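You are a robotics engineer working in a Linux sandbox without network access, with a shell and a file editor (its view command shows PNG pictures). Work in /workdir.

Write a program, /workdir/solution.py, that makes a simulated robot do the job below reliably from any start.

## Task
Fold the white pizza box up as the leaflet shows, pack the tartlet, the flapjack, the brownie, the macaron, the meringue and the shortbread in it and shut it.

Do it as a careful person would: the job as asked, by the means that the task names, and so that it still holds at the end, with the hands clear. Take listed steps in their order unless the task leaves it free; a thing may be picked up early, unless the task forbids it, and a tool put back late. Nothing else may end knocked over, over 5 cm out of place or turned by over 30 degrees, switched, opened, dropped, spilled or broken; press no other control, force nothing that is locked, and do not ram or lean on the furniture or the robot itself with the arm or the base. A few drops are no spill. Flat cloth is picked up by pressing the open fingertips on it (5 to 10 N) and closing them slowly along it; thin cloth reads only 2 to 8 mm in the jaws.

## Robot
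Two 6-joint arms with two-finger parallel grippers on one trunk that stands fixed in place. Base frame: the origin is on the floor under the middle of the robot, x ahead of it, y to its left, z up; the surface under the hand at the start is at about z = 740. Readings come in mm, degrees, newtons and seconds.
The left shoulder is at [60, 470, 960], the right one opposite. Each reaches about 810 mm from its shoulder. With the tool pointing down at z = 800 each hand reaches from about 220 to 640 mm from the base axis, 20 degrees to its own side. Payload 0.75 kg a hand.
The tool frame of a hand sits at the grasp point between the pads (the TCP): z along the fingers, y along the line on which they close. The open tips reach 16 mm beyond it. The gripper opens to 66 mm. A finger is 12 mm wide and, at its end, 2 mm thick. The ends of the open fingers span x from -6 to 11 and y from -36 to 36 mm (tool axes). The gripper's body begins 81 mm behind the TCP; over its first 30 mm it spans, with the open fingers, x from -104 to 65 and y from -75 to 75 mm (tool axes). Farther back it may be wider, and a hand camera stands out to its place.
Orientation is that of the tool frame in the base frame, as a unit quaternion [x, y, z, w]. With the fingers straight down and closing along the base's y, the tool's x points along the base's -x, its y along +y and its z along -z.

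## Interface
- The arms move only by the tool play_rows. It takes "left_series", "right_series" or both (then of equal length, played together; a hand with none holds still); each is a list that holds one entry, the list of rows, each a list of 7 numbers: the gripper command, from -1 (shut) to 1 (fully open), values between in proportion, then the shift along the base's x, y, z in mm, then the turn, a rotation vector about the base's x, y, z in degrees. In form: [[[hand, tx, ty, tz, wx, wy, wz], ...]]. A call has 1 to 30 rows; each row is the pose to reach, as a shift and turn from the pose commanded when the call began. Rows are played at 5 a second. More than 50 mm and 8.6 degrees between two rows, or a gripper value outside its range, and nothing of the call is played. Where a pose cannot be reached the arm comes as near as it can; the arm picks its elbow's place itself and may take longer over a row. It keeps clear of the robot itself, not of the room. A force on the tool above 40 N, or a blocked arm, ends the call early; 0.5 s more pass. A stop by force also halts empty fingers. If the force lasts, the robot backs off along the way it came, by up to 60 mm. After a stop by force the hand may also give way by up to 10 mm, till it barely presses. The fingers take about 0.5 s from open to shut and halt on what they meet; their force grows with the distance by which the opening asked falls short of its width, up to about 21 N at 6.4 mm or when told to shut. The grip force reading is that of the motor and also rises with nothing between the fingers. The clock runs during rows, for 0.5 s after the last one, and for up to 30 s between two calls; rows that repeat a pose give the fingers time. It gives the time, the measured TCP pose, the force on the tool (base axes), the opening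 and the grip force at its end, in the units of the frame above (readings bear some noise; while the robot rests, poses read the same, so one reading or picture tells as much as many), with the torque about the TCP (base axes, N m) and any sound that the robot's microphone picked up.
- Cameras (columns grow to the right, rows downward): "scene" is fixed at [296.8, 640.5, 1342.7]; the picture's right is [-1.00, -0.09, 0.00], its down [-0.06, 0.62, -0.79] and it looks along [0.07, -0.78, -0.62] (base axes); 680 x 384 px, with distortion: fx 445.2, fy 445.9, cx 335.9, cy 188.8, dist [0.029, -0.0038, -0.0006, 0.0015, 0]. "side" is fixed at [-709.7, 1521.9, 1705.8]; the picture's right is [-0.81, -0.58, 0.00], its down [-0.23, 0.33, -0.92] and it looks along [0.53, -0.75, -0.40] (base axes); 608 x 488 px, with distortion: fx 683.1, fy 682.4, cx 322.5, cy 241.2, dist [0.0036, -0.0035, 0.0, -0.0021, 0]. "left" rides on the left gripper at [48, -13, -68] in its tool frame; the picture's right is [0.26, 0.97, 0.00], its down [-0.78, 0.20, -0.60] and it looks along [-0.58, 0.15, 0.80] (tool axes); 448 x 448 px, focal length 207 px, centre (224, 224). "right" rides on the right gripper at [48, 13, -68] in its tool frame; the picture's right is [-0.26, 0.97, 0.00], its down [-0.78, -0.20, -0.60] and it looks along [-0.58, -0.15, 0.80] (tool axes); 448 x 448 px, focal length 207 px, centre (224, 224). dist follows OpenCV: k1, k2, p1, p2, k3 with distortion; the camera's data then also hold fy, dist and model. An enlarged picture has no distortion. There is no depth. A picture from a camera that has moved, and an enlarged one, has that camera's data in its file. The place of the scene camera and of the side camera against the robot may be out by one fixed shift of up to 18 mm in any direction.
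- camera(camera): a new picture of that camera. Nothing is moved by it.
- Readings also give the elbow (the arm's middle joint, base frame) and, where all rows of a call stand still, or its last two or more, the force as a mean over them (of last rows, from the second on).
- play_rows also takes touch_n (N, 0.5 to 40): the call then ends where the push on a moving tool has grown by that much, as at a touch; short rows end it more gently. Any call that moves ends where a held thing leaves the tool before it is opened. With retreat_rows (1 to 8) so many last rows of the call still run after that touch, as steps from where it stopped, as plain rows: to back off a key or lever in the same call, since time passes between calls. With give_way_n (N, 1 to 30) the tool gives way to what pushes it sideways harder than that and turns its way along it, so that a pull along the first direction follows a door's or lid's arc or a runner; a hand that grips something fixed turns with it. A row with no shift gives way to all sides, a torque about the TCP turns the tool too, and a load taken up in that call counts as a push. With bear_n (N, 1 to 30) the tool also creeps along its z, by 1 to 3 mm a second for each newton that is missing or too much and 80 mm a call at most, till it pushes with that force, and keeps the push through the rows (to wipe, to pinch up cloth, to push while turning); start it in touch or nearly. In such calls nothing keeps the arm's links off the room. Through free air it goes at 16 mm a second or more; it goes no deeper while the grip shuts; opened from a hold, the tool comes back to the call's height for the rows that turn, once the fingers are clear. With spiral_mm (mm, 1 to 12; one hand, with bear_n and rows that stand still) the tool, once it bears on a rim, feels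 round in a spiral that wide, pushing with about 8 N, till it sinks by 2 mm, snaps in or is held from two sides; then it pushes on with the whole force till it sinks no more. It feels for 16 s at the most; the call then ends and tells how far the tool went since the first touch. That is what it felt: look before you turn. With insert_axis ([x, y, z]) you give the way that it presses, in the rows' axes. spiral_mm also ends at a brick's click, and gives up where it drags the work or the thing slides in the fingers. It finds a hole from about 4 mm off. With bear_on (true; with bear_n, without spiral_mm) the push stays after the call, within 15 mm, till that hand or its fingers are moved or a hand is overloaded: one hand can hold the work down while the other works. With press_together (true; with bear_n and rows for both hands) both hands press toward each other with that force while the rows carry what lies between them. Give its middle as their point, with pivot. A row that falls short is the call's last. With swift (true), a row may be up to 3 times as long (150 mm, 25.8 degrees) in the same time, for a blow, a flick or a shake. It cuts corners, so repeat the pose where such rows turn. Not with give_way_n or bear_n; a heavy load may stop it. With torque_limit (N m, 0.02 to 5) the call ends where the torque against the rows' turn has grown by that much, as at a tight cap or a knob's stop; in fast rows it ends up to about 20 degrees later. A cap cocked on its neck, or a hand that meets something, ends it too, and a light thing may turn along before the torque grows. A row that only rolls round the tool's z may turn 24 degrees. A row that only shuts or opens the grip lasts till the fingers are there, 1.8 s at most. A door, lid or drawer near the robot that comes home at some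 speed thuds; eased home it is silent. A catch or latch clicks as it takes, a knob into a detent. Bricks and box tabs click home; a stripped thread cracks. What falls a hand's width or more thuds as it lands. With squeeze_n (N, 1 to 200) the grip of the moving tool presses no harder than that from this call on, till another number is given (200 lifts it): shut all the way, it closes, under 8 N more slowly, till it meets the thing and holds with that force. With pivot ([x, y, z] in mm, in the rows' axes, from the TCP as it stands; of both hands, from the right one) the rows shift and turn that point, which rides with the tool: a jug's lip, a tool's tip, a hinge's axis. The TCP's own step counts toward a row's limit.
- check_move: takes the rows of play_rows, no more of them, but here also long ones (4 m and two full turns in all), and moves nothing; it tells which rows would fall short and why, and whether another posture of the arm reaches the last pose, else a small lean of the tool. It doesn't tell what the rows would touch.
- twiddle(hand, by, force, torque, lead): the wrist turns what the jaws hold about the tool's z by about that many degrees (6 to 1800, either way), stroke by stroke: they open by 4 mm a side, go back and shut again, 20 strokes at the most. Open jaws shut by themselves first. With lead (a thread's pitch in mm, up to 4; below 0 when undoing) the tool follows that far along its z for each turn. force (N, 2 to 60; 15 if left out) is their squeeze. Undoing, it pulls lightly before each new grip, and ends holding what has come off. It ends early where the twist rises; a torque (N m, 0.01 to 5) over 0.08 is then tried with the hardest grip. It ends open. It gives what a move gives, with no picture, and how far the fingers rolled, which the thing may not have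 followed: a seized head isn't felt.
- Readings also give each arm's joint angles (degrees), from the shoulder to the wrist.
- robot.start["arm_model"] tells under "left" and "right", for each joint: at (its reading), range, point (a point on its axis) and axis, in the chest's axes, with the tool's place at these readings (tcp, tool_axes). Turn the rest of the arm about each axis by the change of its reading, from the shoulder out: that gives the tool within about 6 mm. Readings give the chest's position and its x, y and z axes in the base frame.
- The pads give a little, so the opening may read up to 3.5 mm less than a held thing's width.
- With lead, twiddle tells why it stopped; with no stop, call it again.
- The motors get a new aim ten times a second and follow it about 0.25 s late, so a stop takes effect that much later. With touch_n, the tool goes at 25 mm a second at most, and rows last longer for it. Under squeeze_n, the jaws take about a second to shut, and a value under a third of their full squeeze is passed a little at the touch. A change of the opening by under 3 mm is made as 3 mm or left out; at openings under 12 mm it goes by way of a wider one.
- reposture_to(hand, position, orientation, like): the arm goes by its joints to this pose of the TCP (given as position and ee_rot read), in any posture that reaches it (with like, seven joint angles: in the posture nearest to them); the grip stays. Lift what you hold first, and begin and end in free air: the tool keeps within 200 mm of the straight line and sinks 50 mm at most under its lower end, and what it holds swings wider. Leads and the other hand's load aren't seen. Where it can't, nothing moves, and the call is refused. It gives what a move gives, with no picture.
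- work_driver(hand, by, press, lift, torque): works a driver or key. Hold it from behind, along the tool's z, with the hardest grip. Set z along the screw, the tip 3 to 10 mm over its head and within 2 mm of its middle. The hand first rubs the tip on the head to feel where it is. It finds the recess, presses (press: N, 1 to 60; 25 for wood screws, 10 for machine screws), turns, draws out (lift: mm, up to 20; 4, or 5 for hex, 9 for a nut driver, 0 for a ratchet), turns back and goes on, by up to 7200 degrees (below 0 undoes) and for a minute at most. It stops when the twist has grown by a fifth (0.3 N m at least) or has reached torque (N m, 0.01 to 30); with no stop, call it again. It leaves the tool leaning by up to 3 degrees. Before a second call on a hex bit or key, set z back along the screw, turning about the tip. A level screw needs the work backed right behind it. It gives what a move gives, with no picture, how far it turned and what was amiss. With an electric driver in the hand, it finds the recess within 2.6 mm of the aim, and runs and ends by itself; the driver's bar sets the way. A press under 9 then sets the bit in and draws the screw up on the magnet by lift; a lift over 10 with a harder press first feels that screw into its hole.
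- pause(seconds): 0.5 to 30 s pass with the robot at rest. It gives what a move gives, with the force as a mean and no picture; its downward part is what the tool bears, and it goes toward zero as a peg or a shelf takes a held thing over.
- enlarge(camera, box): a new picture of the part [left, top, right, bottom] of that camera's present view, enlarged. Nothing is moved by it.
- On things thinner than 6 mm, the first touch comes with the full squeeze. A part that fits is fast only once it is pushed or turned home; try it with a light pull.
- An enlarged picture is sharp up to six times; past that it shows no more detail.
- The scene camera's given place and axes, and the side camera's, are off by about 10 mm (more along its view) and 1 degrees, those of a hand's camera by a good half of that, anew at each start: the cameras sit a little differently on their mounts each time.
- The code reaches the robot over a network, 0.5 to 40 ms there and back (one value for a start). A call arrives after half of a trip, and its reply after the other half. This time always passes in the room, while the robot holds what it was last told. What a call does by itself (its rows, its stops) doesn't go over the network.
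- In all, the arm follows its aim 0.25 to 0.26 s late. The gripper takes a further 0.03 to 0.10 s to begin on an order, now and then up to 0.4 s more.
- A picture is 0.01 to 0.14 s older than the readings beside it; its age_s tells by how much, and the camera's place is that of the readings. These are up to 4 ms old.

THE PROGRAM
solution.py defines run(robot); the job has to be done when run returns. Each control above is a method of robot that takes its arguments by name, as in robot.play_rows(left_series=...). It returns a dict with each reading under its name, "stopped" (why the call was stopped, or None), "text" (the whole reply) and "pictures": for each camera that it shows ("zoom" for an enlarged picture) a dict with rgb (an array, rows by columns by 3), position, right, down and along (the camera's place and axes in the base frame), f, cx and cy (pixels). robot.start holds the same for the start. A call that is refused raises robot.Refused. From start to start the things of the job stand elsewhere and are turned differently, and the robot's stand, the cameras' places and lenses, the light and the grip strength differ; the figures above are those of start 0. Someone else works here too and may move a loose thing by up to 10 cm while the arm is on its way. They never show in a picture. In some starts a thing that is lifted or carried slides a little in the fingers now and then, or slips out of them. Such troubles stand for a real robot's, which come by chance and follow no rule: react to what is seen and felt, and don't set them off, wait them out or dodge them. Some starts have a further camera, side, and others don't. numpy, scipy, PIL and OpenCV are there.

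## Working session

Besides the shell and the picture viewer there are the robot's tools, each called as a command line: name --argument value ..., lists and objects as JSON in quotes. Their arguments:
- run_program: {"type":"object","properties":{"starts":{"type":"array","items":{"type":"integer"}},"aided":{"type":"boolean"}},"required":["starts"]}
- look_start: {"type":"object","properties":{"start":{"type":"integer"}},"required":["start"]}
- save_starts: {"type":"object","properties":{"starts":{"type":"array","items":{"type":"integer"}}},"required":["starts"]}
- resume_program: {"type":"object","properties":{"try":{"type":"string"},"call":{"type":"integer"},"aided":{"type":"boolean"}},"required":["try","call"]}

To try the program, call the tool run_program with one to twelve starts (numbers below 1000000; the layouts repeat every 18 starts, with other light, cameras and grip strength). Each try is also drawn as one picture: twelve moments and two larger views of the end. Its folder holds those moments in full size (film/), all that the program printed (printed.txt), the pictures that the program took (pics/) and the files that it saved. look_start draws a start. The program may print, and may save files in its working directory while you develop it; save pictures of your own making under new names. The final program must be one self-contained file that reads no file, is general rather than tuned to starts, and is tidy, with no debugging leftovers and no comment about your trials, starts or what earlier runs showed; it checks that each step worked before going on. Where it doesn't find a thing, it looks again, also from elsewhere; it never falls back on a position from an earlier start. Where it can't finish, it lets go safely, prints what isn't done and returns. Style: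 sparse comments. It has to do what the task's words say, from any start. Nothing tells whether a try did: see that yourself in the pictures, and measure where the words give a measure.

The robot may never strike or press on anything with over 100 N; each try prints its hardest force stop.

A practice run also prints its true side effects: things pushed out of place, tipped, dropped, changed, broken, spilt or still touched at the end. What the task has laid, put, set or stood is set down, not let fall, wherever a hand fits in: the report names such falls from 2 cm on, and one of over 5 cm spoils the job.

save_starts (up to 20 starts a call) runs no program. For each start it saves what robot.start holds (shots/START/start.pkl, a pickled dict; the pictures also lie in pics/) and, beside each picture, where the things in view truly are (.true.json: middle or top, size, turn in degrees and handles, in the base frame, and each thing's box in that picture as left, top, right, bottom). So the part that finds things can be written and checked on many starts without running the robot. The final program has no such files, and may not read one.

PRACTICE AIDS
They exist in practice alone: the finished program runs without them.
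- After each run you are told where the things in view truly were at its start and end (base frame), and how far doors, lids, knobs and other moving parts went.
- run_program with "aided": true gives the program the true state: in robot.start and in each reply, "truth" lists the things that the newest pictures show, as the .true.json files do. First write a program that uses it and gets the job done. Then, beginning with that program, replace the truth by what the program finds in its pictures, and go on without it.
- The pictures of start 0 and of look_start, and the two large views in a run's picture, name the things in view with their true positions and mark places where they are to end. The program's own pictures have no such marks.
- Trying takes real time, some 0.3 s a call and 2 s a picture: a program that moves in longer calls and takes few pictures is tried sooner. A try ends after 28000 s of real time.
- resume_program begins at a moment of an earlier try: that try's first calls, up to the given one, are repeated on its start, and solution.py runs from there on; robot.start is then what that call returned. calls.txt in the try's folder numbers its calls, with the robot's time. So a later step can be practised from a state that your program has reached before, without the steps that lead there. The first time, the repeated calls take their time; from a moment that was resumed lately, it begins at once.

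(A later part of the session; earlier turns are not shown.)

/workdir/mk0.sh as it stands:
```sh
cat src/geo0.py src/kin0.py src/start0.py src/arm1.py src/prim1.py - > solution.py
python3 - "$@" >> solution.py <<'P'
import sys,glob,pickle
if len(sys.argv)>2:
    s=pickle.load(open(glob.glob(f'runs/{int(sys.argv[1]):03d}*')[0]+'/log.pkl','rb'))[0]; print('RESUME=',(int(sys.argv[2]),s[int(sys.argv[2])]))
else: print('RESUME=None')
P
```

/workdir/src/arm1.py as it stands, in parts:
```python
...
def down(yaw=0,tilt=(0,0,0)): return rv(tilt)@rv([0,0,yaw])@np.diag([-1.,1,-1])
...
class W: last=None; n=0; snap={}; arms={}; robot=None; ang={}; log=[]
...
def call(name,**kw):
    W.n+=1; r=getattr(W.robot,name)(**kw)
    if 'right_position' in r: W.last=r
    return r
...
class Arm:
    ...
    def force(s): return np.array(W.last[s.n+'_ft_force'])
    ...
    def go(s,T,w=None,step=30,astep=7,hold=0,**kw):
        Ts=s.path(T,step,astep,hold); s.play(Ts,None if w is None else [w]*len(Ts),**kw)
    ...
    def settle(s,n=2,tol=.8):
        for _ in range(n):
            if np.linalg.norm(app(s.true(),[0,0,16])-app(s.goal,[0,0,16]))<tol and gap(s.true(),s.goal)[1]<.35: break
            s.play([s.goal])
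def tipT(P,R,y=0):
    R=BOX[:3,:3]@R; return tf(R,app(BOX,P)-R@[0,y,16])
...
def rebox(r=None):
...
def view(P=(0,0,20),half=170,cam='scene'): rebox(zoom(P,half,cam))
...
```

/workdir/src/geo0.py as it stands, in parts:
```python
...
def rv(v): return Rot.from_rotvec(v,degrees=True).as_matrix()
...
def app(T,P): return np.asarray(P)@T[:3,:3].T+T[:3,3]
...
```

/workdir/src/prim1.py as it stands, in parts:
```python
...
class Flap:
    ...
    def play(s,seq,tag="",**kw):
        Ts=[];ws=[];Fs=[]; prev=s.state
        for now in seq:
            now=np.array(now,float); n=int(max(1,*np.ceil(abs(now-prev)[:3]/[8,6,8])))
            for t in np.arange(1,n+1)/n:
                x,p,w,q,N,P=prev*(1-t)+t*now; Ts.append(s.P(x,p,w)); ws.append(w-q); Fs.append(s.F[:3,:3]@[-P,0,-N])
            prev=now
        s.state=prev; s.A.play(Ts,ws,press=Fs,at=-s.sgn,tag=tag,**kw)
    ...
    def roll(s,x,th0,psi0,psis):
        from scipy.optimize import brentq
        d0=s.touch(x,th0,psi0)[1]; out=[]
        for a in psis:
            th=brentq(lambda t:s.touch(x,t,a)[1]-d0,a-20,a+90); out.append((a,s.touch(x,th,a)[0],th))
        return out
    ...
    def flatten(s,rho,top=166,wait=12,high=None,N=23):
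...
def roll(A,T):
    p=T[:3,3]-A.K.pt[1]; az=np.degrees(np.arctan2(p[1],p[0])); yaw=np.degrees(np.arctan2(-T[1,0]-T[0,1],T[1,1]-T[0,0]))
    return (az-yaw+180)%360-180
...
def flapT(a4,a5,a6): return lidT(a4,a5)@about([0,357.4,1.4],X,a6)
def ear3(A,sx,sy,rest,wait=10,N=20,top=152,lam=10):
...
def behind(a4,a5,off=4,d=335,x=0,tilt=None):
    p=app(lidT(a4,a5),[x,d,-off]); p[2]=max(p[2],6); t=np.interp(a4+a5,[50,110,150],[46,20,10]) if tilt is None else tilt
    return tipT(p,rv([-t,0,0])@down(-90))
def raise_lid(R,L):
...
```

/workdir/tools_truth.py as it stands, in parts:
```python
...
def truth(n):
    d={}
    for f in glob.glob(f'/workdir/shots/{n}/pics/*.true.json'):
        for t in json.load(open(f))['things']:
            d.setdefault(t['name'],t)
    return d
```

resume_program --try "066_start0" --call 807 --aided true

```text
start 0: the program ran to its end; ended at 1194 s after 42 calls; force stops 0; side effects: tb box flap is still touched; picture: runs/072_start0/film.png
truly, at the start (base frame, mm): white pizza box middle [452.0, -228.0, 741.0], turned -175.0 degrees; tartlet middle [434.0, 248.0, 753.0], turned -114.0 degrees; white pizza box inside top [452.0, -230.0, 743.0], turned -175.0 degrees; flapjack middle [395.0, 176.0, 753.0], turned -30.0 degrees; brownie middle [510.0, 208.0, 754.0], turned -123.0 degrees; macaron middle [471.0, 135.0, 754.0], turned -111.0 degrees; meringue middle [586.0, 167.0, 754.0], turned -25.0 degrees; shortbread middle [547.0, 95.0, 752.0], turned -32.0 degrees; white pizza box right front ear middle [315.0, -108.0, 741.0], turned to -0.0 degrees (shut 90.0, open 0.0); white pizza box right side middle [327.0, -240.0, 741.0], turned to 0.0 degrees (shut 90.0, open 0.0); white pizza box front wall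 middle [440.0, -98.0, 741.0], turned to -0.0 degrees (shut 90.0, open 0.0); small baking tray middle [490.0, 171.0, 744.0], turned -118.0 degrees; white pizza box wall top middle [437.0, -70.0, 741.0], turned to 0.0 degrees (shut 90.0, open 0.0); white pizza box inner wall middle [435.0, -44.0, 741.0], turned to 0.0 degrees (shut 90.0, open 0.0); white pizza box right back ear middle [339.0, -369.0, 741.0], turned to 0.0 degrees (shut 90.0, open 0.0); white pizza box left front ear middle [564.0, -84.0, 741.0], turned to -0.0 degrees (shut 90.0, open 0.0)
truly, at the end (base frame, mm): white pizza box middle [424.0, -54.0, 741.0], turned 176.0 degrees; tartlet middle [434.0, 248.0, 753.0], turned -114.0 degrees; flapjack middle [395.0, 176.0, 753.0], turned -30.0 degrees; brownie middle [510.0, 208.0, 754.0], turned -123.0 degrees; macaron middle [471.0, 135.0, 754.0], turned -111.0 degrees; meringue middle [586.0, 167.0, 754.0], turned -25.0 degrees; shortbread middle [547.0, 95.0, 752.0], turned -32.0 degrees; white pizza box lid flap middle [430.0, 44.0, 838.0], turned to 58.7 degrees (shut 90.0, open 0.0); white pizza box wall top middle [431.0, 49.0, 790.0], turned to 79.1 degrees (shut 90.0, open 0.0); white pizza box front wall middle [431.0, 52.0, 766.0], turned to 89.5 degrees (shut 90.0, open 0.0); white pizza box inner wall middle [430.0, 45.0, 767.0], turned to 99.9 degrees (shut 90.0, open 0.0); white pizza box lid middle [423.0, -68.0, 820.0], turned to 76.5 degrees (shut 90.0, open 0.0); small baking tray middle [490.0, 171.0, 744.0], turned -118.0 degrees; white pizza box left lid wing middle [518.0, -65.0, 803.0], turned to 95.9 degrees (shut 90.0, open 0.0); white pizza box right lid wing middle [328.0, -52.0, 803.0], turned to 94.0 degrees (shut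 90.0, open 0.0); white pizza box left side middle [525.0, -61.0, 766.0], turned to 89.0 degrees (shut 90.0, open 0.0)
truly, parts that move: white pizza box right front ear turns from 90 (shut) to 0 (open) degrees: -0 at the start, -0 to -0 on the way, -0 at the end; white pizza box right side turns from 90 (shut) to 0 (open) degrees: 0 at the start, 0 to 88.7 on the way, 88.7 at the end; white pizza box front wall turns from 90 (shut) to 0 (open) degrees: -0 at the start, -0 to 89.5 on the way, 89.5 at the end; white pizza box wall top turns from 90 (shut) to 0 (open) degrees: 0 at the start, 0 to 79.3 on the way, 79.1 at the end; white pizza box inner wall turns from 90 (shut) to 0 (open) degrees: 0 at the start, 0 to 99.9 on the way, 99.9 at the end; white pizza box right back ear turns from 90 (shut) to 0 (open) degrees: 0 at the start, 0 to 102.9 on the way, 102.9 at the end; white pizza box left front ear turns from 90 (shut) to 0 (open) degrees: -0 at the start, -0 to -0 on the way, -0 at the end; white pizza box lid flap turns from 90 (shut) to 0 (open) degrees: 68.6 at the start, 34.1 to 126.5 on the way, 58.7 at the end
[15.8  8.7 14.2] [  2.1 306.6 136.3] {'right front ear': 89.6, 'right side': 88.7, 'front wall': 89.5, 'wall top': 79.2, 'inner wall': 99.8, 'right back ear': 102.9, 'left front ear': 89.6, 'back wall': 40.7, 'left side': 88.7, 'left back ear': 86.5, 'left lid wing': 96.0, 'right lid wing': 94.1, 'lid': 17.8, 'lid flap': 68.6}
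#812 l top [   3 -105   49] e [ 3.2 -1.9 -5.3] 0.7 F [0 0 8] w 0.0 14.9 
#813 r push [  0  75 228] e [-0.2 -0.8  1. ] 0.5 F [3 2 0] w 0.0 15.4 
#814 r push [ -1  34 166] e [-0.6  0.5  2.3] 0.1 F [3 2 0] w 0.0 15.4 
#815 r push [-1 33 94] e [-0.9 -0.9 -0.2] 0.4 F [-2 -1  3] w 0.0 14.6 
#818 r push [ 0 27 78] e [ 0.3  0.7 -0.8] 0.4 F [3 3 3] w 0.0 14.7 
    {'lid': 68.2, 'back wall': 90.5}
#820 l flap [  -3 -101   75] e [-3.2 -5.4 -3.6] 0.8 F [ 3 -4 -1] w 0.0 14.9 
    {'lid flap': 117.3, 'lid': 67.2}
#824 r push [-2 26 75] e [-1.9  1.9  0.4] 0.3 F [0 4 4] w 0.0 15.3 
#825 l flap [ -1 -97  72] e [-0.5 -0.5  1.5] 0.1 F [-1 -1  2] w 0.0 14.9 
    {'lid flap': 119.5, 'lid': 74.6, 'back wall': 87.1, 'left back ear': 89.3}
#827 r push [-1 26 71] e [-1.4  2.2  1. ] 0.2 F [2 4 4] w 0.0 15.3 
#828 l flap [  0 -99  63] e [ 0.4 -1.1 -0.5] 0.1 F [-1 -2  0] w 0.0 14.6 
    {'lid flap': 119.9, 'lid': 77.4}
#830 r push [-1 24 68] e [-1.4  1.4  1. ] 0.2 F [3 5 5] w 0.0 15.0 
#831 l flap [  1 -98  60] e [ 1.4 -0.3 -1.4] 0.4 F [ 4 -5  0] w 0.0 14.6 
    {'lid flap': 125.1, 'lid': 78.6, 'back wall': 88.1}
    {'lid': 79.1, 'lid flap': 73.1, 'back wall': 89.3}
#835 r press [ 1 12 59] e [ 0.7  0.2 -1.9] 0.3 F [3 5 4] w 0.0 14.9 
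    {'lid': 83.5, 'lid flap': 61.6, 'back wall': 90.5, 'left back ear': 90.0}
#837 r press [ 0 10 57] e [ 0.1 -1.6  0.7] 0.4 F [2 4 7] w 0.0 15.5 
    {'lid': 85.6, 'lid flap': 48.1}
#839 r press [ 0  9 56] e [-0.1 -1.6  2.7] 0.5 F [ 1  4 14] w 0.0 15.4 
    {'lid': 86.5, 'lid flap': 38.4}
    {'lid': 86.8, 'lid flap': 34.1}
    {'lid flap': 55.2, 'lid': 79.0, 'back wall': 87.5}
    {'lid flap': 58.7, 'lid': 76.7}
    {'lid': 76.5}
    {'left side': 89.0}
    box [423.9 -54.2] 176.1 3
```

```bash
cd /workdir; sh mk0.sh 66 807 <<'E'
def main(R,L):
    def big(): rebox(call('enlarge',camera='side',box=[290,240,410,336]))
    Rl=rv([0,10,0])@rv([35,0,0])@down(-90); y=-100
    L.go(tipT([0,y,95],Rl)); L.go(tipT([0,y,60],Rl),step=10); L.settle(); L.go(tipT([0,y,54],Rl),press=15,hold=1,tag='top'); big()
    for seg in (np.linspace((35,10,335),(88,14,335),12),np.linspace((90,16,330),(90,35,290),8),np.linspace((90,38,280),(90,62,240),8)):
        R.play([behind(a,b,4,d) for a,b,d in seg],tag='push')
    big()
    L.go(tipT([0,y,66],Rl),hold=1,tag='up'); L.go(tipT([0,-135,80],Rl)); R.go(behind(90,73,1,240),step=8,hold=1,tag='push'); big()
    def face(a5,a6,r): return tipT(app(flapT(90,a5,a6),[0,357.4+r,0])+[0,-4,2],Rl)
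    L.play([face(73,a,32) for a in np.linspace(62,103,9)],tag='flap'); L.settle(); big()
    for a,r in ((76,30),(79,27),(82,20)):
        R.go(behind(90,a,1,240),step=8,tag='push'); L.go(face(a,102,r),tag='flap'); big()
    L.go(tipT([0,-135,80],Rl),step=8); big()
    if W.ang['lid flap']<80: return
    for a,F in ((85,2),(88,4),(90,8)):
        R.go(behind(90,a,1,240),press=[0,0,-F],step=8,hold=1,tag='press'); big()
        if R.force()[2]>22: break
    call('pause',seconds=10); big()
    R.go(behind(90,80,2,240),step=5); big(); R.go(behind(90,90,110,250)); big(); call('pause',seconds=20); big(); view((0,0,30),150)
E
```

```text
(no output)
```

resume_program --try "066_start0" --call 807 --aided true

```text
start 0: the program ran to its end; ended at 1158 s after 29 calls; force stops 0; side effects: tb box lid is still touched; picture: runs/073_start0/film.png
truly, at the start (base frame, mm): white pizza box middle [452.0, -228.0, 741.0], turned -175.0 degrees; tartlet middle [434.0, 248.0, 753.0], turned -114.0 degrees; white pizza box inside top [452.0, -230.0, 743.0], turned -175.0 degrees; flapjack middle [395.0, 176.0, 753.0], turned -30.0 degrees; brownie middle [510.0, 208.0, 754.0], turned -123.0 degrees; macaron middle [471.0, 135.0, 754.0], turned -111.0 degrees; meringue middle [586.0, 167.0, 754.0], turned -25.0 degrees; shortbread middle [547.0, 95.0, 752.0], turned -32.0 degrees; white pizza box right front ear middle [315.0, -108.0, 741.0], turned to -0.0 degrees (shut 90.0, open 0.0); white pizza box right side middle [327.0, -240.0, 741.0], turned to 0.0 degrees (shut 90.0, open 0.0); white pizza box front wall middle [440.0, -98.0, 741.0], turned to -0.0 degrees (shut 90.0, open 0.0); small baking tray middle [490.0, 171.0, 744.0], turned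 -118.0 degrees; white pizza box wall top middle [437.0, -70.0, 741.0], turned to 0.0 degrees (shut 90.0, open 0.0); white pizza box inner wall middle [435.0, -44.0, 741.0], turned to 0.0 degrees (shut 90.0, open 0.0); white pizza box right back ear middle [339.0, -369.0, 741.0], turned to 0.0 degrees (shut 90.0, open 0.0); white pizza box left front ear middle [564.0, -84.0, 741.0], turned to -0.0 degrees (shut 90.0, open 0.0)
truly, at the end (base frame, mm): white pizza box middle [423.0, -96.0, 741.0], turned 175.0 degrees; tartlet middle [434.0, 248.0, 753.0], turned -114.0 degrees; white pizza box inside top [423.0, -97.0, 743.0], turned 175.0 degrees; flapjack middle [395.0, 176.0, 753.0], turned -30.0 degrees; brownie middle [510.0, 208.0, 754.0], turned -123.0 degrees; macaron middle [471.0, 135.0, 754.0], turned -111.0 degrees; meringue middle [586.0, 167.0, 754.0], turned -25.0 degrees; shortbread middle [547.0, 95.0, 752.0], turned -32.0 degrees; white pizza box lid middle [422.0, -105.0, 807.0], turned to 83.3 degrees (shut 90.0, open 0.0); white pizza box lid flap middle [431.0, 4.0, 808.0], turned to 72.0 degrees (shut 90.0, open 0.0); white pizza box wall top middle [432.0, 8.0, 790.0], turned to 79.5 degrees (shut 90.0, open 0.0); white pizza box front wall middle [432.0, 11.0, 766.0], turned to 89.5 degrees (shut 90.0, open 0.0); white pizza box inner wall middle [431.0, 4.0, 767.0], turned to 99.5 degrees (shut 90.0, open 0.0); white pizza box right lid wing middle [328.0, -91.0, 789.0], turned to 94.0 degrees (shut 90.0, open 0.0); white pizza box left lid wing middle [518.0, -106.0, 789.0], turned to 95.9 degrees (shut 90.0, open 0.0); white pizza box back wall middle [414.0, -203.0, 766.0], turned to 86.5 degrees (shut 90.0, open 0.0)
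truly, parts that move: white pizza box right front ear turns from 90 (shut) to 0 (open) degrees: -0 at the start, -0 to 89.6 on the way, 89.6 at the end; white pizza box right side turns from 90 (shut) to 0 (open) degrees: 0 at the start, 0 to 88.7 on the way, 88.7 at the end; white pizza box front wall turns from 90 (shut) to 0 (open) degrees: -0 at the start, -0 to 90.2 on the way, 89.5 at the end; white pizza box wall top turns from 90 (shut) to 0 (open) degrees: 0 at the start, 0 to 79.5 on the way, 79.5 at the end; white pizza box inner wall turns from 90 (shut) to 0 (open) degrees: 0 at the start, 0 to 99.8 on the way, 99.5 at the end; white pizza box right back ear turns from 90 (shut) to 0 (open) degrees: 0 at the start, 0 to 102.9 on the way, 102.9 at the end; white pizza box left front ear turns from 90 (shut) to 0 (open) degrees: -0 at the start, -0 to -0 on the way, -0 at the end; white pizza box lid flap turns from 90 (shut) to 0 (open) degrees: 68.6 at the start, 68.6 to 86.7 on the way, 72 at the end
#812 l top [   3 -103   48] e [ 2.9 -3.3 -5.6] 0.5 F [ 2 -2 12] w 0.0 14.7 
    {'wall top': 79.4, 'inner wall': 99.6, 'front wall': 90.1, 'lid': 17.5}
    box [421.7 -66.1] 176.1 4
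#814 r push [ -1  75 228] e [-0.6 -1.3  1.3] 0.5 F [ 2  2 -1] w 0.0 14.9 
#815 r push [  0  34 164] e [-0.3  0.9  0.8] 0.2 F [2 3 1] w 0.0 15.2 
#816 r push [-1 34 94] e [-1.1  0.5 -0.4] 0.3 F [ 0 -1  3] w 0.0 15.4 
    {'lid': 59.4, 'back wall': 90.5}
    box [421.7 -66.4] 176.0 3
#818 l up [   2 -100   66] e [ 2.4 -0.1  0.2] 0.5 F [-3  1 -1] w 0.0 14.9 
#820 r push [-1 27 77] e [-0.6  1.6 -0.2] 0.4 F [3 4 2] w 0.0 14.7 
    {'lid': 71.0, 'front wall': 89.5}
    box [421.  -63.4] 176.8 3
#822 l flap [ -3 -98  79] e [-3.4 -2.5 -0.3] 0.5 F [ 2 -3  1] w 0.0 14.9 
    {'lid flap': 86.2, 'lid': 74.3}
    box [421.  -71.2] 176.8 2
#826 r push [ 0 23 72] e [-0.3 -1.5 -0.3] 0.2 F [-4 -3 -1] w 0.0 15.3 
#827 l flap [  1 -96  72] e [0.8 0.8 1.2] 0.3 F [ 2 -2  3] w 0.0 14.9 
    {'lid': 78.2, 'lid flap': 79.0, 'back wall': 88.9}
    box [420.3 -80.1] 176.5 3
#829 r push [ 1 23 69] e [0.7 0.  1.1] 0.4 F [-3 -4  0] w 0.0 15.3 
#830 l flap [  1 -97  64] e [0.8 0.6 0.4] 0.5 F [ 2 -3  1] w 0.0 14.6 
    {'lid': 81.1, 'lid flap': 74.8, 'back wall': 88.0}
    box [420.3 -90.4] 176.5 3
#832 r push [ 1 18 67] e [ 0.7 -4.6  3.4] 0.6 F [-3 -4  2] w 0.0 15.4 
#833 l flap [  -3 -101   63] e [-3.3 -2.5  3.1] 0.6 F [ 4 -6  4] w 0.0 14.6 
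    {'lid': 83.4, 'lid flap': 72.0, 'back wall': 86.5}
    box [423.  -95.7] 175.2 3
    {}
    box [423.  -95.7] 175.2 3
```

```bash
cd /workdir; sh mk0.sh 66 807 <<'E'
def main(R,L):
    def big(): rebox(call('enlarge',camera='side',box=[290,240,410,336]))
    Rl=rv([0,10,0])@rv([35,0,0])@down(-90); y=-101
    L.go(tipT([10,0,70],Rl)); L.go(tipT([0,y,75],Rl)); L.go(tipT([0,y,60],Rl),step=10); L.settle(); L.go(tipT([0,y,54],Rl),press=15,hold=1,tag='top'); big()
    for seg in (np.linspace((35,10,335),(88,14,335),12),np.linspace((90,16,330),(90,35,290),8),np.linspace((90,38,280),(90,58,240),8),np.linspace((90,58,235),(90,62,190),8)):
        R.play([behind(a,b,4,d) for a,b,d in seg],tag='push')
    big(); a=62
    L.go(tipT([0,y,66],Rl),hold=1,tag='up'); L.go(tipT([0,-135,80],Rl))
    def lid(t):
        nonlocal a
        for _ in range(2):
            e=t-W.ang['lid']-(W.ang['back wall']-90)
            if abs(e)<1.5: break
            a+=e; R.go(behind(90,a,4,190),step=8,hold=1,tag='push'); big()
    lid(73)
    def face(a5,a6,r): return tipT(app(flapT(90,a5,a6),[0,357.4+r,0])+[0,-4,2],Rl)
    L.play([face(73,a,32) for a in np.linspace(62,103,9)],tag='flap'); L.settle(); big()
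    for t,r in ((77,30),(81,20)):
        lid(t); L.go(face(t,102,r),tag='flap'); big()
    L.go(tipT([0,-135,80],Rl),step=8); big()
    if W.ang['lid flap']<80: return
    for t,F in ((4,2),(8,4),(10,8)):
        R.go(behind(90,a+t,4,190),press=[0,0,-F],step=8,hold=1,tag='press'); big()
    call('pause',seconds=10); big()
    R.go(behind(90,70,8,190),step=3); big(); R.go(behind(90,90,110,200)); big(); call('pause',seconds=20); big(); view((0,0,30),150)
E
```

```text
(no output)
```

resume_program --try "066_start0" --call 807 --aided true

```text
start 0: the program ran to its end; ended at 1159 s after 30 calls; force stops 0; side effects: tb box lid is still touched; picture: runs/074_start0/film.png
truly, at the start (base frame, mm): white pizza box middle [452.0, -228.0, 741.0], turned -175.0 degrees; tartlet middle [434.0, 248.0, 753.0], turned -114.0 degrees; white pizza box inside top [452.0, -230.0, 743.0], turned -175.0 degrees; flapjack middle [395.0, 176.0, 753.0], turned -30.0 degrees; brownie middle [510.0, 208.0, 754.0], turned -123.0 degrees; macaron middle [471.0, 135.0, 754.0], turned -111.0 degrees; meringue middle [586.0, 167.0, 754.0], turned -25.0 degrees; shortbread middle [547.0, 95.0, 752.0], turned -32.0 degrees; white pizza box right front ear middle [315.0, -108.0, 741.0], turned to -0.0 degrees (shut 90.0, open 0.0); white pizza box right side middle [327.0, -240.0, 741.0], turned to 0.0 degrees (shut 90.0, open 0.0); white pizza box front wall middle [440.0, -98.0, 741.0], turned to -0.0 degrees (shut 90.0, open 0.0); small baking tray middle [490.0, 171.0, 744.0], turned -118.0 degrees; white pizza box wall top middle [437.0, -70.0, 741.0], turned to 0.0 degrees (shut 90.0, open 0.0); white pizza box inner wall middle [435.0, -44.0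, 741.0], turned to 0.0 degrees (shut 90.0, open 0.0); white pizza box right back ear middle [339.0, -369.0, 741.0], turned to 0.0 degrees (shut 90.0, open 0.0); white pizza box left front ear middle [564.0, -84.0, 741.0], turned to -0.0 degrees (shut 90.0, open 0.0)
truly, at the end (base frame, mm): white pizza box middle [421.0, -90.0, 741.0], turned 177.0 degrees; tartlet middle [434.0, 248.0, 753.0], turned -114.0 degrees; white pizza box inside top [421.0, -92.0, 743.0], turned 177.0 degrees; flapjack middle [395.0, 176.0, 753.0], turned -30.0 degrees; brownie middle [510.0, 208.0, 754.0], turned -123.0 degrees; macaron middle [471.0, 135.0, 754.0], turned -111.0 degrees; meringue middle [586.0, 167.0, 754.0], turned -25.0 degrees; shortbread middle [547.0, 95.0, 752.0], turned -32.0 degrees; white pizza box lid flap middle [427.0, 9.0, 810.0], turned to 73.0 degrees (shut 90.0, open 0.0); white pizza box lid middle [421.0, -100.0, 808.0], turned to 82.9 degrees (shut 90.0, open 0.0); white pizza box wall top middle [427.0, 13.0, 790.0], turned to 79.4 degrees (shut 90.0, open 0.0); white pizza box back wall middle [415.0, -198.0, 766.0], turned to 86.4 degrees (shut 90.0, open 0.0); white pizza box front wall middle [427.0, 17.0, 766.0], turned to 89.5 degrees (shut 90.0, open 0.0); white pizza box inner wall middle [427.0, 10.0, 767.0], turned to 99.6 degrees (shut 90.0, open 0.0); white pizza box right back ear middle [341.0, -189.0, 766.0], turned to 89.3 degrees (shut 90.0, open 0.0); white pizza box right lid wing middle [326.0, -88.0, 790.0], turned to 94.0 degrees (shut 90.0, open 0.0)
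truly, parts that move: white pizza box right front ear turns from 90 (shut) to 0 (open) degrees: -0 at the start, -0 to 90.6 on the way, 89.6 at the end; white pizza box right side turns from 90 (shut) to 0 (open) degrees: 0 at the start, 0 to 88.7 on the way, 88.7 at the end; white pizza box front wall turns from 90 (shut) to 0 (open) degrees: -0 at the start, -0 to 90.3 on the way, 89.5 at the end; white pizza box wall top turns from 90 (shut) to 0 (open) degrees: 0 at the start, 0 to 79.4 on the way, 79.4 at the end; white pizza box inner wall turns from 90 (shut) to 0 (open) degrees: 0 at the start, 0 to 99.8 on the way, 99.6 at the end; white pizza box right back ear turns from 90 (shut) to 0 (open) degrees: 0 at the start, 0 to 102.9 on the way, 89.3 at the end; white pizza box left front ear turns from 90 (shut) to 0 (open) degrees: -0 at the start, -0 to -0 on the way, -0 at the end; white pizza box lid flap turns from 90 (shut) to 0 (open) degrees: 68.6 at the start, 68.6 to 82.6 on the way, 73 at the end
#813 l top [   2 -101   51] e [ 1.5 -0.5 -2.8] 0.6 F [ 2  0 12] w 0.0 14.7 
    {'front wall': 90.0, 'right front ear': 90.1}
    box [421.9 -72.1] 176.1 4
#815 r push [ -1  75 229] e [-1.3 -0.8  1.7] 0.7 F [ 3  2 -1] w 0.0 14.9 
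#816 r push [ -1  33 163] e [-1.2 -0.2 -0.4] 0.0 F [1 2 0] w 0.0 14.6 
#817 r push [  0  37 102] e [-0.1 -0.3  2.3] 0.3 F [-1 -1  3] w 0.0 15.3 
#818 r push [ 0 76 74] e [ 0.1 -1.4  3.4] 0.8 F [-2 -2  2] w 0.0 15.0 
    {'front wall': 90.3, 'lid': 53.0, 'back wall': 90.5, 'right front ear': 90.6}
    box [422.  -72.1] 176.2 3
#820 l up [   1 -102   64] e [ 0.8 -1.2 -2.4] 0.3 F [-3  3 -1] w 0.0 14.5 
#822 r push [-1 71 62] e [-0.6 -0.7  1.5] 0.2 F [2 3 3] w 0.0 14.9 
    {'lid': 72.7, 'front wall': 89.5, 'left back ear': 90.1}
    box [422.  -71.7] 176.2 3
#824 l flap [ -4 -99  79] e [-3.5 -3.8 -0.3] 0.5 F [ 2 -4  1] w 0.0 14.4 
    {'lid flap': 80.4, 'lid': 80.3, 'back wall': 87.7, 'right back ear': 98.8, 'left back ear': 89.4, 'right front ear': 89.6}
    box [422.  -76.4] 176.2 3
#828 l flap [  -3 -100   68] e [-3.  -2.6  0.7] 0.1 F [ 3 -6  2] w 0.0 14.5 
    {'lid flap': 78.5, 'lid': 81.6, 'back wall': 87.2, 'right back ear': 95.4}
    box [421.7 -80.1] 176.5 3
#830 r push [ 0 69 60] e [ 0.3 -3.   0.7] 0.4 F [-2 -3  1] w 0.0 15.2 
    {'lid flap': 76.7, 'lid': 82.5, 'back wall': 86.4, 'right back ear': 89.3}
    box [420.  -84.1] 176.8 3
#832 r push [-1 70 59] e [-0.5 -1.8  1.3] 0.3 F [-2 -3  2] w 0.0 15.2 
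    {'lid flap': 74.1, 'lid': 82.8}
    box [419.7 -86.4] 177.0 3
#834 l flap [  -5 -100   67] e [-4.6 -1.9  3.6] 0.5 F [ 4 -7  6] w 0.0 14.1 
    {}
    box [421.  -89.7] 176.8 3
    {'lid flap': 73.0}
    box [421.  -90.1] 176.8 3
```

```bash
cd /workdir; sh mk0.sh 64 756 <<'E'
def main(R,L):
    def big(): rebox(call('enlarge',camera='side',box=[290,240,410,336]))
    ear3(R,-1,1,67); view((0,200,20),250)
    f=Flap(R,'lid flap',(0,357.4),90,39.6,-1); f.flatten(W.ang['lid flap'],top=134,wait=4,high=70); view((0,200,20),250)
    raise_lid(R,L)
    print('roll',[roll(L,tipT([0,-103,52],rv([0,10,0])@rv([38,0,0])@down(y))) for y in (0,180)])
E
```

```text
(no output)
```

resume_program --try "064_start0" --call 756 --aided true

```text
start 0: the program ran to its end; ended at 1157 s after 51 calls; force stops 0; side effects: none; picture: runs/075_start0/film.png
truly, at the start (base frame, mm): white pizza box middle [452.0, -228.0, 741.0], turned -175.0 degrees; tartlet middle [434.0, 248.0, 753.0], turned -114.0 degrees; white pizza box inside top [452.0, -230.0, 743.0], turned -175.0 degrees; flapjack middle [395.0, 176.0, 753.0], turned -30.0 degrees; brownie middle [510.0, 208.0, 754.0], turned -123.0 degrees; macaron middle [471.0, 135.0, 754.0], turned -111.0 degrees; meringue middle [586.0, 167.0, 754.0], turned -25.0 degrees; shortbread middle [547.0, 95.0, 752.0], turned -32.0 degrees; white pizza box right front ear middle [315.0, -108.0, 741.0], turned to -0.0 degrees (shut 90.0, open 0.0); white pizza box right side middle [327.0, -240.0, 741.0], turned to 0.0 degrees (shut 90.0, open 0.0); white pizza box front wall middle [440.0, -98.0, 741.0], turned to -0.0 degrees (shut 90.0, open 0.0); small baking tray middle [490.0, 171.0, 744.0], turned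 -118.0 degrees; white pizza box wall top middle [437.0, -70.0, 741.0], turned to 0.0 degrees (shut 90.0, open 0.0); white pizza box inner wall middle [435.0, -44.0, 741.0], turned to 0.0 degrees (shut 90.0, open 0.0); white pizza box right back ear middle [339.0, -369.0, 741.0], turned to 0.0 degrees (shut 90.0, open 0.0); white pizza box left front ear middle [564.0, -84.0, 741.0], turned to -0.0 degrees (shut 90.0, open 0.0)
truly, at the end (base frame, mm): white pizza box middle [425.0, -79.0, 741.0], turned 175.0 degrees; tartlet middle [434.0, 248.0, 753.0], turned -114.0 degrees; white pizza box inside top [425.0, -80.0, 743.0], turned 175.0 degrees; flapjack middle [395.0, 176.0, 753.0], turned -30.0 degrees; brownie middle [510.0, 208.0, 754.0], turned -123.0 degrees; macaron middle [471.0, 135.0, 754.0], turned -111.0 degrees; meringue middle [586.0, 167.0, 754.0], turned -25.0 degrees; shortbread middle [547.0, 95.0, 752.0], turned -32.0 degrees; white pizza box lid flap middle [404.0, -339.0, 944.0], turned to 78.2 degrees (shut 90.0, open 0.0); white pizza box lid middle [408.0, -287.0, 850.0], turned to 11.5 degrees (shut 90.0, open 0.0); white pizza box wall top middle [433.0, 24.0, 790.0], turned to 79.2 degrees (shut 90.0, open 0.0); white pizza box inner wall middle [433.0, 21.0, 767.0], turned to 99.8 degrees (shut 90.0, open 0.0); white pizza box right side middle [323.0, -71.0, 766.0], turned to 88.7 degrees (shut 90.0, open 0.0); white pizza box front wall middle [434.0, 28.0, 766.0], turned to 89.5 degrees (shut 90.0, open 0.0); white pizza box right lid wing middle [314.0, -267.0, 865.0], turned to 94.0 degrees (shut 90.0, open 0.0); white pizza box left side middle [527.0, -87.0, 766.0], turned to 88.7 degrees (shut 90.0, open 0.0)
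truly, parts that move: white pizza box right front ear turns from 90 (shut) to 0 (open) degrees: -0 at the start, -0 to -0 on the way, -0 at the end; white pizza box right side turns from 90 (shut) to 0 (open) degrees: 0 at the start, 0 to 88.7 on the way, 88.7 at the end; white pizza box front wall turns from 90 (shut) to 0 (open) degrees: -0 at the start, -0 to 89.5 on the way, 89.5 at the end; white pizza box wall top turns from 90 (shut) to 0 (open) degrees: 0 at the start, 0 to 79.3 on the way, 79.2 at the end; white pizza box inner wall turns from 90 (shut) to 0 (open) degrees: 0 at the start, 0 to 99.8 on the way, 99.8 at the end; white pizza box right back ear turns from 90 (shut) to 0 (open) degrees: 0 at the start, 0 to 103.1 on the way, 102.9 at the end; white pizza box left front ear turns from 90 (shut) to 0 (open) degrees: -0 at the start, -0 to -0 on the way, -0 at the end; white pizza box back wall turns from 90 (shut) to 0 (open) degrees: 0 at the start, 0 to 90.5 on the way, 39.3 at the end
anchor [-28.  -48.7]
#760 r ear3 [-76  71   7] e [0.9 2.8 1.3] 0.8 F [ 1  2 20] w 29.8 0.3 
    {'left back ear': 143.5}
    {'left back ear': 85.3}
    box [424.1 -78. ] 175.0 5
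#771 r over [  3 341  17] e [ 2.6  0.3 -0.8] 0.4 F [ 4  0 22] w 51.5 0.0 
    {'lid flap': 92.2}
#773 r over [  2 337  18] e [ 2.3  1.  -0.1] 0.2 F [ 4  2 24] w 45.4 0.1 
    {'lid flap': 104.7}
#775 r over [  2 333  14] e [ 2.4  0.8 -0.9] 0.4 F [ 2  1 20] w 33.9 0.1 
    {'lid flap': 120.6}
#777 r over [  2 330  12] e [ 2.2  1.  -0.9] 0.3 F [ 3  2 23] w 26.2 0.0 
    {'lid flap': 135.3}
    {}
    {'lid flap': 78.9}
    box [424. -78.] 175.2 3
#787 l hold [12 -4  1] e [ 2.  -3.5 -4. ] 0.8 F [ 6 -9 24] w 0.0 14.7 
#791 r pinch [  1 361  22] e [ 0.8 -0.5  0.6] 0.3 F [-3  1  0] w 2.2 10.5 
#792 r lift [  0 233 222] e [-0.2  0.8 -1.3] 0.3 F [ 3  3 -2] w 2.2 11.4 
#794 r back [  0 302 166] e [-0.3  0.7 -0.9] 0.3 F [-3 -1  0] w 2.2 11.3 
    {'back wall': 10.8, 'lid flap': 78.2}
#799 r low [  2 399   7] e [ 2.  -0.6  0.7] 0.6 F [4 0 5] w 0.0 15.5 
#800 r under [ -3 339   7] e [-2.9  4.   0.7] 0.7 F [-1  1 -1] w 0.0 16.6 
#801 r push [  3  73 226] e [ 2.5 -0.9 -1. ] 0.3 F [2 3 0] w 0.0 16.3 
#802 r push [ -1  24 209] e [-0.9  3.4  0.3] 0.1 F [ 3  4 -1] w 0.0 16.6 
#804 r back [  1 295 131] e [ 1.3  1.1 -1.7] 0.7 F [0 1 2] w 0.0 16.6 
    {'lid': 11.6}
    box [425.6 -79.3] 175.3 4
roll [np.float64(138.6247750776124), np.float64(-41.37522492238759)]
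```

```bash
cd /workdir; python3 -c "import pickle;print(sorted(pickle.load(open('runs/075_start0/log.pkl','rb'))[0])[-5:])"; sh mk0.sh 75 807 <<'E'
def main(R,L):
    def big(): rebox(call('enlarge',camera='side',box=[290,240,410,336]))
    Rl=rv([0,10,0])@rv([38,0,0])@down(180); y=-103
    L.go(tipT([10,0,90],Rl)); L.go(tipT([0,y,75],Rl)); L.go(tipT([0,y,60],Rl),step=10); L.settle(); L.go(tipT([0,y,54],Rl),press=14,hold=1,tag='top'); big()
    for seg in (np.linspace((35,10,335),(88,14,335),12),np.linspace((90,16,330),(90,35,290),8),np.linspace((90,38,280),(90,62,240),8)):
        R.play([behind(a,b,4,d) for a,b,d in seg],tag='push')
    for a,F in ((70,1),(75,2),(80,3)):
        R.go(behind(90,a,2,240),press=[0,0,-F],step=8,hold=1,tag='press'); big()
    sg=np.sign((Rl@[0,1,0])[1])
    L.play([tipT([0,y,54],Rl,-sg*w/2) for w in (3,6,9,12,12)],[3,6,9,12,12],press=14,at=-sg,tag='nudge'); big()
    R.go(behind(90,83,2,240),press=[0,0,-3],step=8,hold=1,tag='press'); big()
    L.play([tipT([0,y,54],Rl,-sg*w/2) for w in (6,0,0)],[6,0,0],press=14,at=-sg,tag='shut'); big()
    if W.ang['lid flap']<80: return
    L.go(tipT([0,y-2,64],Rl),hold=1,tag='up'); L.go(tipT([0,-145,100],Rl)); big()
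    for a,F in ((87,3),(90,8)):
        R.go(behind(90,a,2,240),press=[0,0,-F],step=8,hold=1,tag='press'); big()
    call('pause',seconds=10); big()
    R.go(behind(90,80,2,240),step=5); big(); R.go(behind(90,90,110,250)); big(); call('pause',seconds=20); big(); view((0,0,30),150)
E
```

```text
[802, 804, 805, 806, 807]
```

resume_program --try "075_start0" --call 807 --aided true

```text
start 0: the program ran to its end; ended at 1179 s after 22 calls; force stops 0; side effects: tb box lid is still touched; picture: runs/076_start0/film.png
truly, at the start (base frame, mm): white pizza box middle [452.0, -228.0, 741.0], turned -175.0 degrees; tartlet middle [434.0, 248.0, 753.0], turned -114.0 degrees; white pizza box inside top [452.0, -230.0, 743.0], turned -175.0 degrees; flapjack middle [395.0, 176.0, 753.0], turned -30.0 degrees; brownie middle [510.0, 208.0, 754.0], turned -123.0 degrees; macaron middle [471.0, 135.0, 754.0], turned -111.0 degrees; meringue middle [586.0, 167.0, 754.0], turned -25.0 degrees; shortbread middle [547.0, 95.0, 752.0], turned -32.0 degrees; white pizza box right front ear middle [315.0, -108.0, 741.0], turned to -0.0 degrees (shut 90.0, open 0.0); white pizza box right side middle [327.0, -240.0, 741.0], turned to 0.0 degrees (shut 90.0, open 0.0); white pizza box front wall middle [440.0, -98.0, 741.0], turned to -0.0 degrees (shut 90.0, open 0.0); small baking tray middle [490.0, 171.0, 744.0], turned -118.0 degrees; white pizza box wall top middle [437.0, -70.0, 741.0], turned to 0.0 degrees (shut 90.0, open 0.0); white pizza box inner wall middle [435.0, -44.0, 741.0], turned to 0.0 degrees (shut 90.0, open 0.0); white pizza box right back ear middle [339.0, -369.0, 741.0], turned to 0.0 degrees (shut 90.0, open 0.0); white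 pizza box left front ear middle [564.0, -84.0, 741.0], turned to -0.0 degrees (shut 90.0, open 0.0)
truly, at the end (base frame, mm): white pizza box middle [425.0, -79.0, 741.0], turned 175.0 degrees; tartlet middle [434.0, 248.0, 753.0], turned -114.0 degrees; white pizza box inside top [425.0, -80.0, 743.0], turned 175.0 degrees; flapjack middle [395.0, 176.0, 753.0], turned -30.0 degrees; brownie middle [510.0, 208.0, 754.0], turned -123.0 degrees; macaron middle [471.0, 135.0, 754.0], turned -111.0 degrees; meringue middle [586.0, 167.0, 754.0], turned -25.0 degrees; shortbread middle [547.0, 95.0, 752.0], turned -32.0 degrees; white pizza box wall top middle [434.0, 25.0, 790.0], turned to 78.5 degrees (shut 90.0, open 0.0); white pizza box lid flap middle [433.0, 22.0, 809.0], turned to 78.0 degrees (shut 90.0, open 0.0); white pizza box lid middle [425.0, -85.0, 808.0], turned to 78.8 degrees (shut 90.0, open 0.0); white pizza box front wall middle [434.0, 28.0, 766.0], turned to 89.5 degrees (shut 90.0, open 0.0); white pizza box inner wall middle [433.0, 21.0, 767.0], turned to 100.5 degrees (shut 90.0, open 0.0); white pizza box right front ear middle [361.0, 30.0, 766.0], turned to 89.6 degrees (shut 90.0, open 0.0); white pizza box back wall middle [417.0, -185.0, 766.0], turned to 90.6 degrees (shut 90.0, open 0.0); white pizza box right lid wing middle [330.0, -70.0, 790.0], turned to 94.0 degrees (shut 90.0, open 0.0)
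truly, parts that move: white pizza box right front ear turns from 90 (shut) to 0 (open) degrees: -0 at the start, -0 to 89.9 on the way, 89.6 at the end; white pizza box right side turns from 90 (shut) to 0 (open) degrees: 0 at the start, 0 to 88.7 on the way, 88.7 at the end; white pizza box front wall turns from 90 (shut) to 0 (open) degrees: -0 at the start, -0 to 90 on the way, 89.5 at the end; white pizza box wall top turns from 90 (shut) to 0 (open) degrees: 0 at the start, 0 to 79.3 on the way, 78.5 at the end; white pizza box inner wall turns from 90 (shut) to 0 (open) degrees: 0 at the start, 0 to 100.5 on the way, 100.5 at the end; white pizza box right back ear turns from 90 (shut) to 0 (open) degrees: 0 at the start, 0 to 103.1 on the way, 102.9 at the end; white pizza box left front ear turns from 90 (shut) to 0 (open) degrees: -0 at the start, -0 to -0 on the way, -0 at the end; white pizza box back wall turns from 90 (shut) to 0 (open) degrees: 0 at the start, 0 to 90.7 on the way, 90.6 at the end
#813 l top [   2 -104   51] e [ 2.  -1.3 -3.2] 0.6 F [0 0 8] w 0.0 14.2 
    {'lid': 11.4}
    box [425.1 -79.2] 175.3 3
#815 r push [ -1  78 226] e [-0.8  2.2 -1.5] 0.2 F [ 3  3 -1] w 0.0 16.4 
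#816 r push [ -3  31 166] e [-3.1 -2.3  2.7] 1.0 F [2 3 1] w 0.0 17.3 
#817 r push [ 1 34 93] e [ 0.8  0.7 -1. ] 0.1 F [-1  0  3] w 0.0 16.8 
#818 r press [ 0 30 80] e [ 0.4  2.4 -2.5] 0.6 F [2 3 1] w 0.0 16.8 
    {'lid': 69.1, 'back wall': 90.5}
    box [425.3 -79.1] 175.4 3
#820 r press [ 1 27 73] e [ 0.5  2.5 -2.5] 0.5 F [3 5 3] w 0.0 16.3 
    {'lid': 74.3}
    box [425.3 -79.1] 175.4 3
#822 r press [ 0 26 70] e [-0.   3.   2.5] 0.4 F [ 4  9 10] w 0.0 16.2 
    {'lid': 75.7, 'back wall': 90.7}
    box [425.3 -78.7] 175.4 3
#824 l nudge [   0 -112   44] e [ -0.6 -13.9 -13.5] 2.4 F [ 3 -6  7] w 12.5 1.2 
    {'wall top': 78.8, 'lid': 78.0, 'lid flap': 82.2, 'front wall': 90.0, 'inner wall': 100.2, 'right front ear': 89.9}
    box [425.3 -79.1] 175.4 3
#826 r press [ 0 25 67] e [-0.3  3.1  3.5] 0.6 F [3 7 9] w 0.0 16.9 
    {}
    box [425.3 -79.1] 175.4 3
#828 l shut [   6 -109   38] e [  5.7  -6.3 -16.1] 2.1 F [-1  1  0] w 0.0 15.4 
    {'wall top': 78.5, 'lid flap': 78.0, 'lid': 78.8, 'front wall': 89.5, 'inner wall': 100.5, 'right front ear': 89.6}
    box [425.3 -78.7] 175.4 3
```

```bash
cd /workdir; cat tools_truth.py; python3 - <<'E'
from tools_truth import truth
import numpy as np
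P=np.load('truepose.npy')
names=['tartlet','brownie','meringue','flapjack','macaron','shortbread']
for n in range(18):
    T=truth(n); T=T if isinstance(T,dict) else {t['name']:t for t in T}
    s=f'{n:2d} box {P[n][0]:.0f},{P[n][1]:.0f} '
    tr=T.get('small baking tray'); s+=f"tray {tr['centre'][0]:.0f},{tr['centre'][1]:.0f},{tr['yaw']:.0f} | "
    for k in names:
        t=T.get(k)
        if not t: s+='  --  '; continue
        c=np.array(t['centre'][:2]); dl=c-[60,470]; dr=c-[60,-470]
        phi=abs((np.degrees(np.arctan2(dl[1],dl[0]))-t['yaw']+90)%180-90)
        s+=f"{np.hypot(*dl):.0f}/{np.hypot(*dr):.0f}"+(f'({phi:.0f})' if k in('flapjack','shortbread') else '')+' '
    print(s)
print(truth(0)['flapjack'] if isinstance(truth(0),dict) else '')
E
```

```text
import json,glob
def truth(n):
    d={}
    for f in glob.glob(f'/workdir/shots/{n}/pics/*.true.json'):
        for t in json.load(open(f))['things']:
            d.setdefault(t['name'],t)
    return d
 0 box 452,-228 tray 490,171,-118 | 435/810 521/814 607/826 446/728(11) 530/731 615/746(6) 
 1 box 383,-206 tray 419,187,-63 | 389/705 420/772 465/843 468/654(75) 495/726 533/801(55) 
 2 box 505,-363 tray 562,88,124 | 700/827 670/742 649/658 626/845(61) 592/762 569/680(74) 
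 3 box 457,-161 tray 593,199,80 | 692/866 611/820 532/780 670/934(9) 586/891 504/855(11) 
 4 box 428,-202 tray 338,160,-179 | 389/785 444/707 508/632 326/754(48) 390/673 462/594(34) 
 5 box 308,-118 tray 495,194,-117 | 427/830 512/835 598/848 437/748(10) 520/753 605/768(4) 
 6 box 337,-252 tray 494,83,77 | 677/709 602/666 532/632 642/779(20) 563/740 486/710(25) 
 7 box 376,-209 tray 414,173,-158 | 412/821 483/766 557/718 367/762(31) 445/702 525/650(24) Traceback (most recent call last):
  File "<stdin>", line 8, in <module>
TypeError: 'NoneType' object is not subscriptable
```

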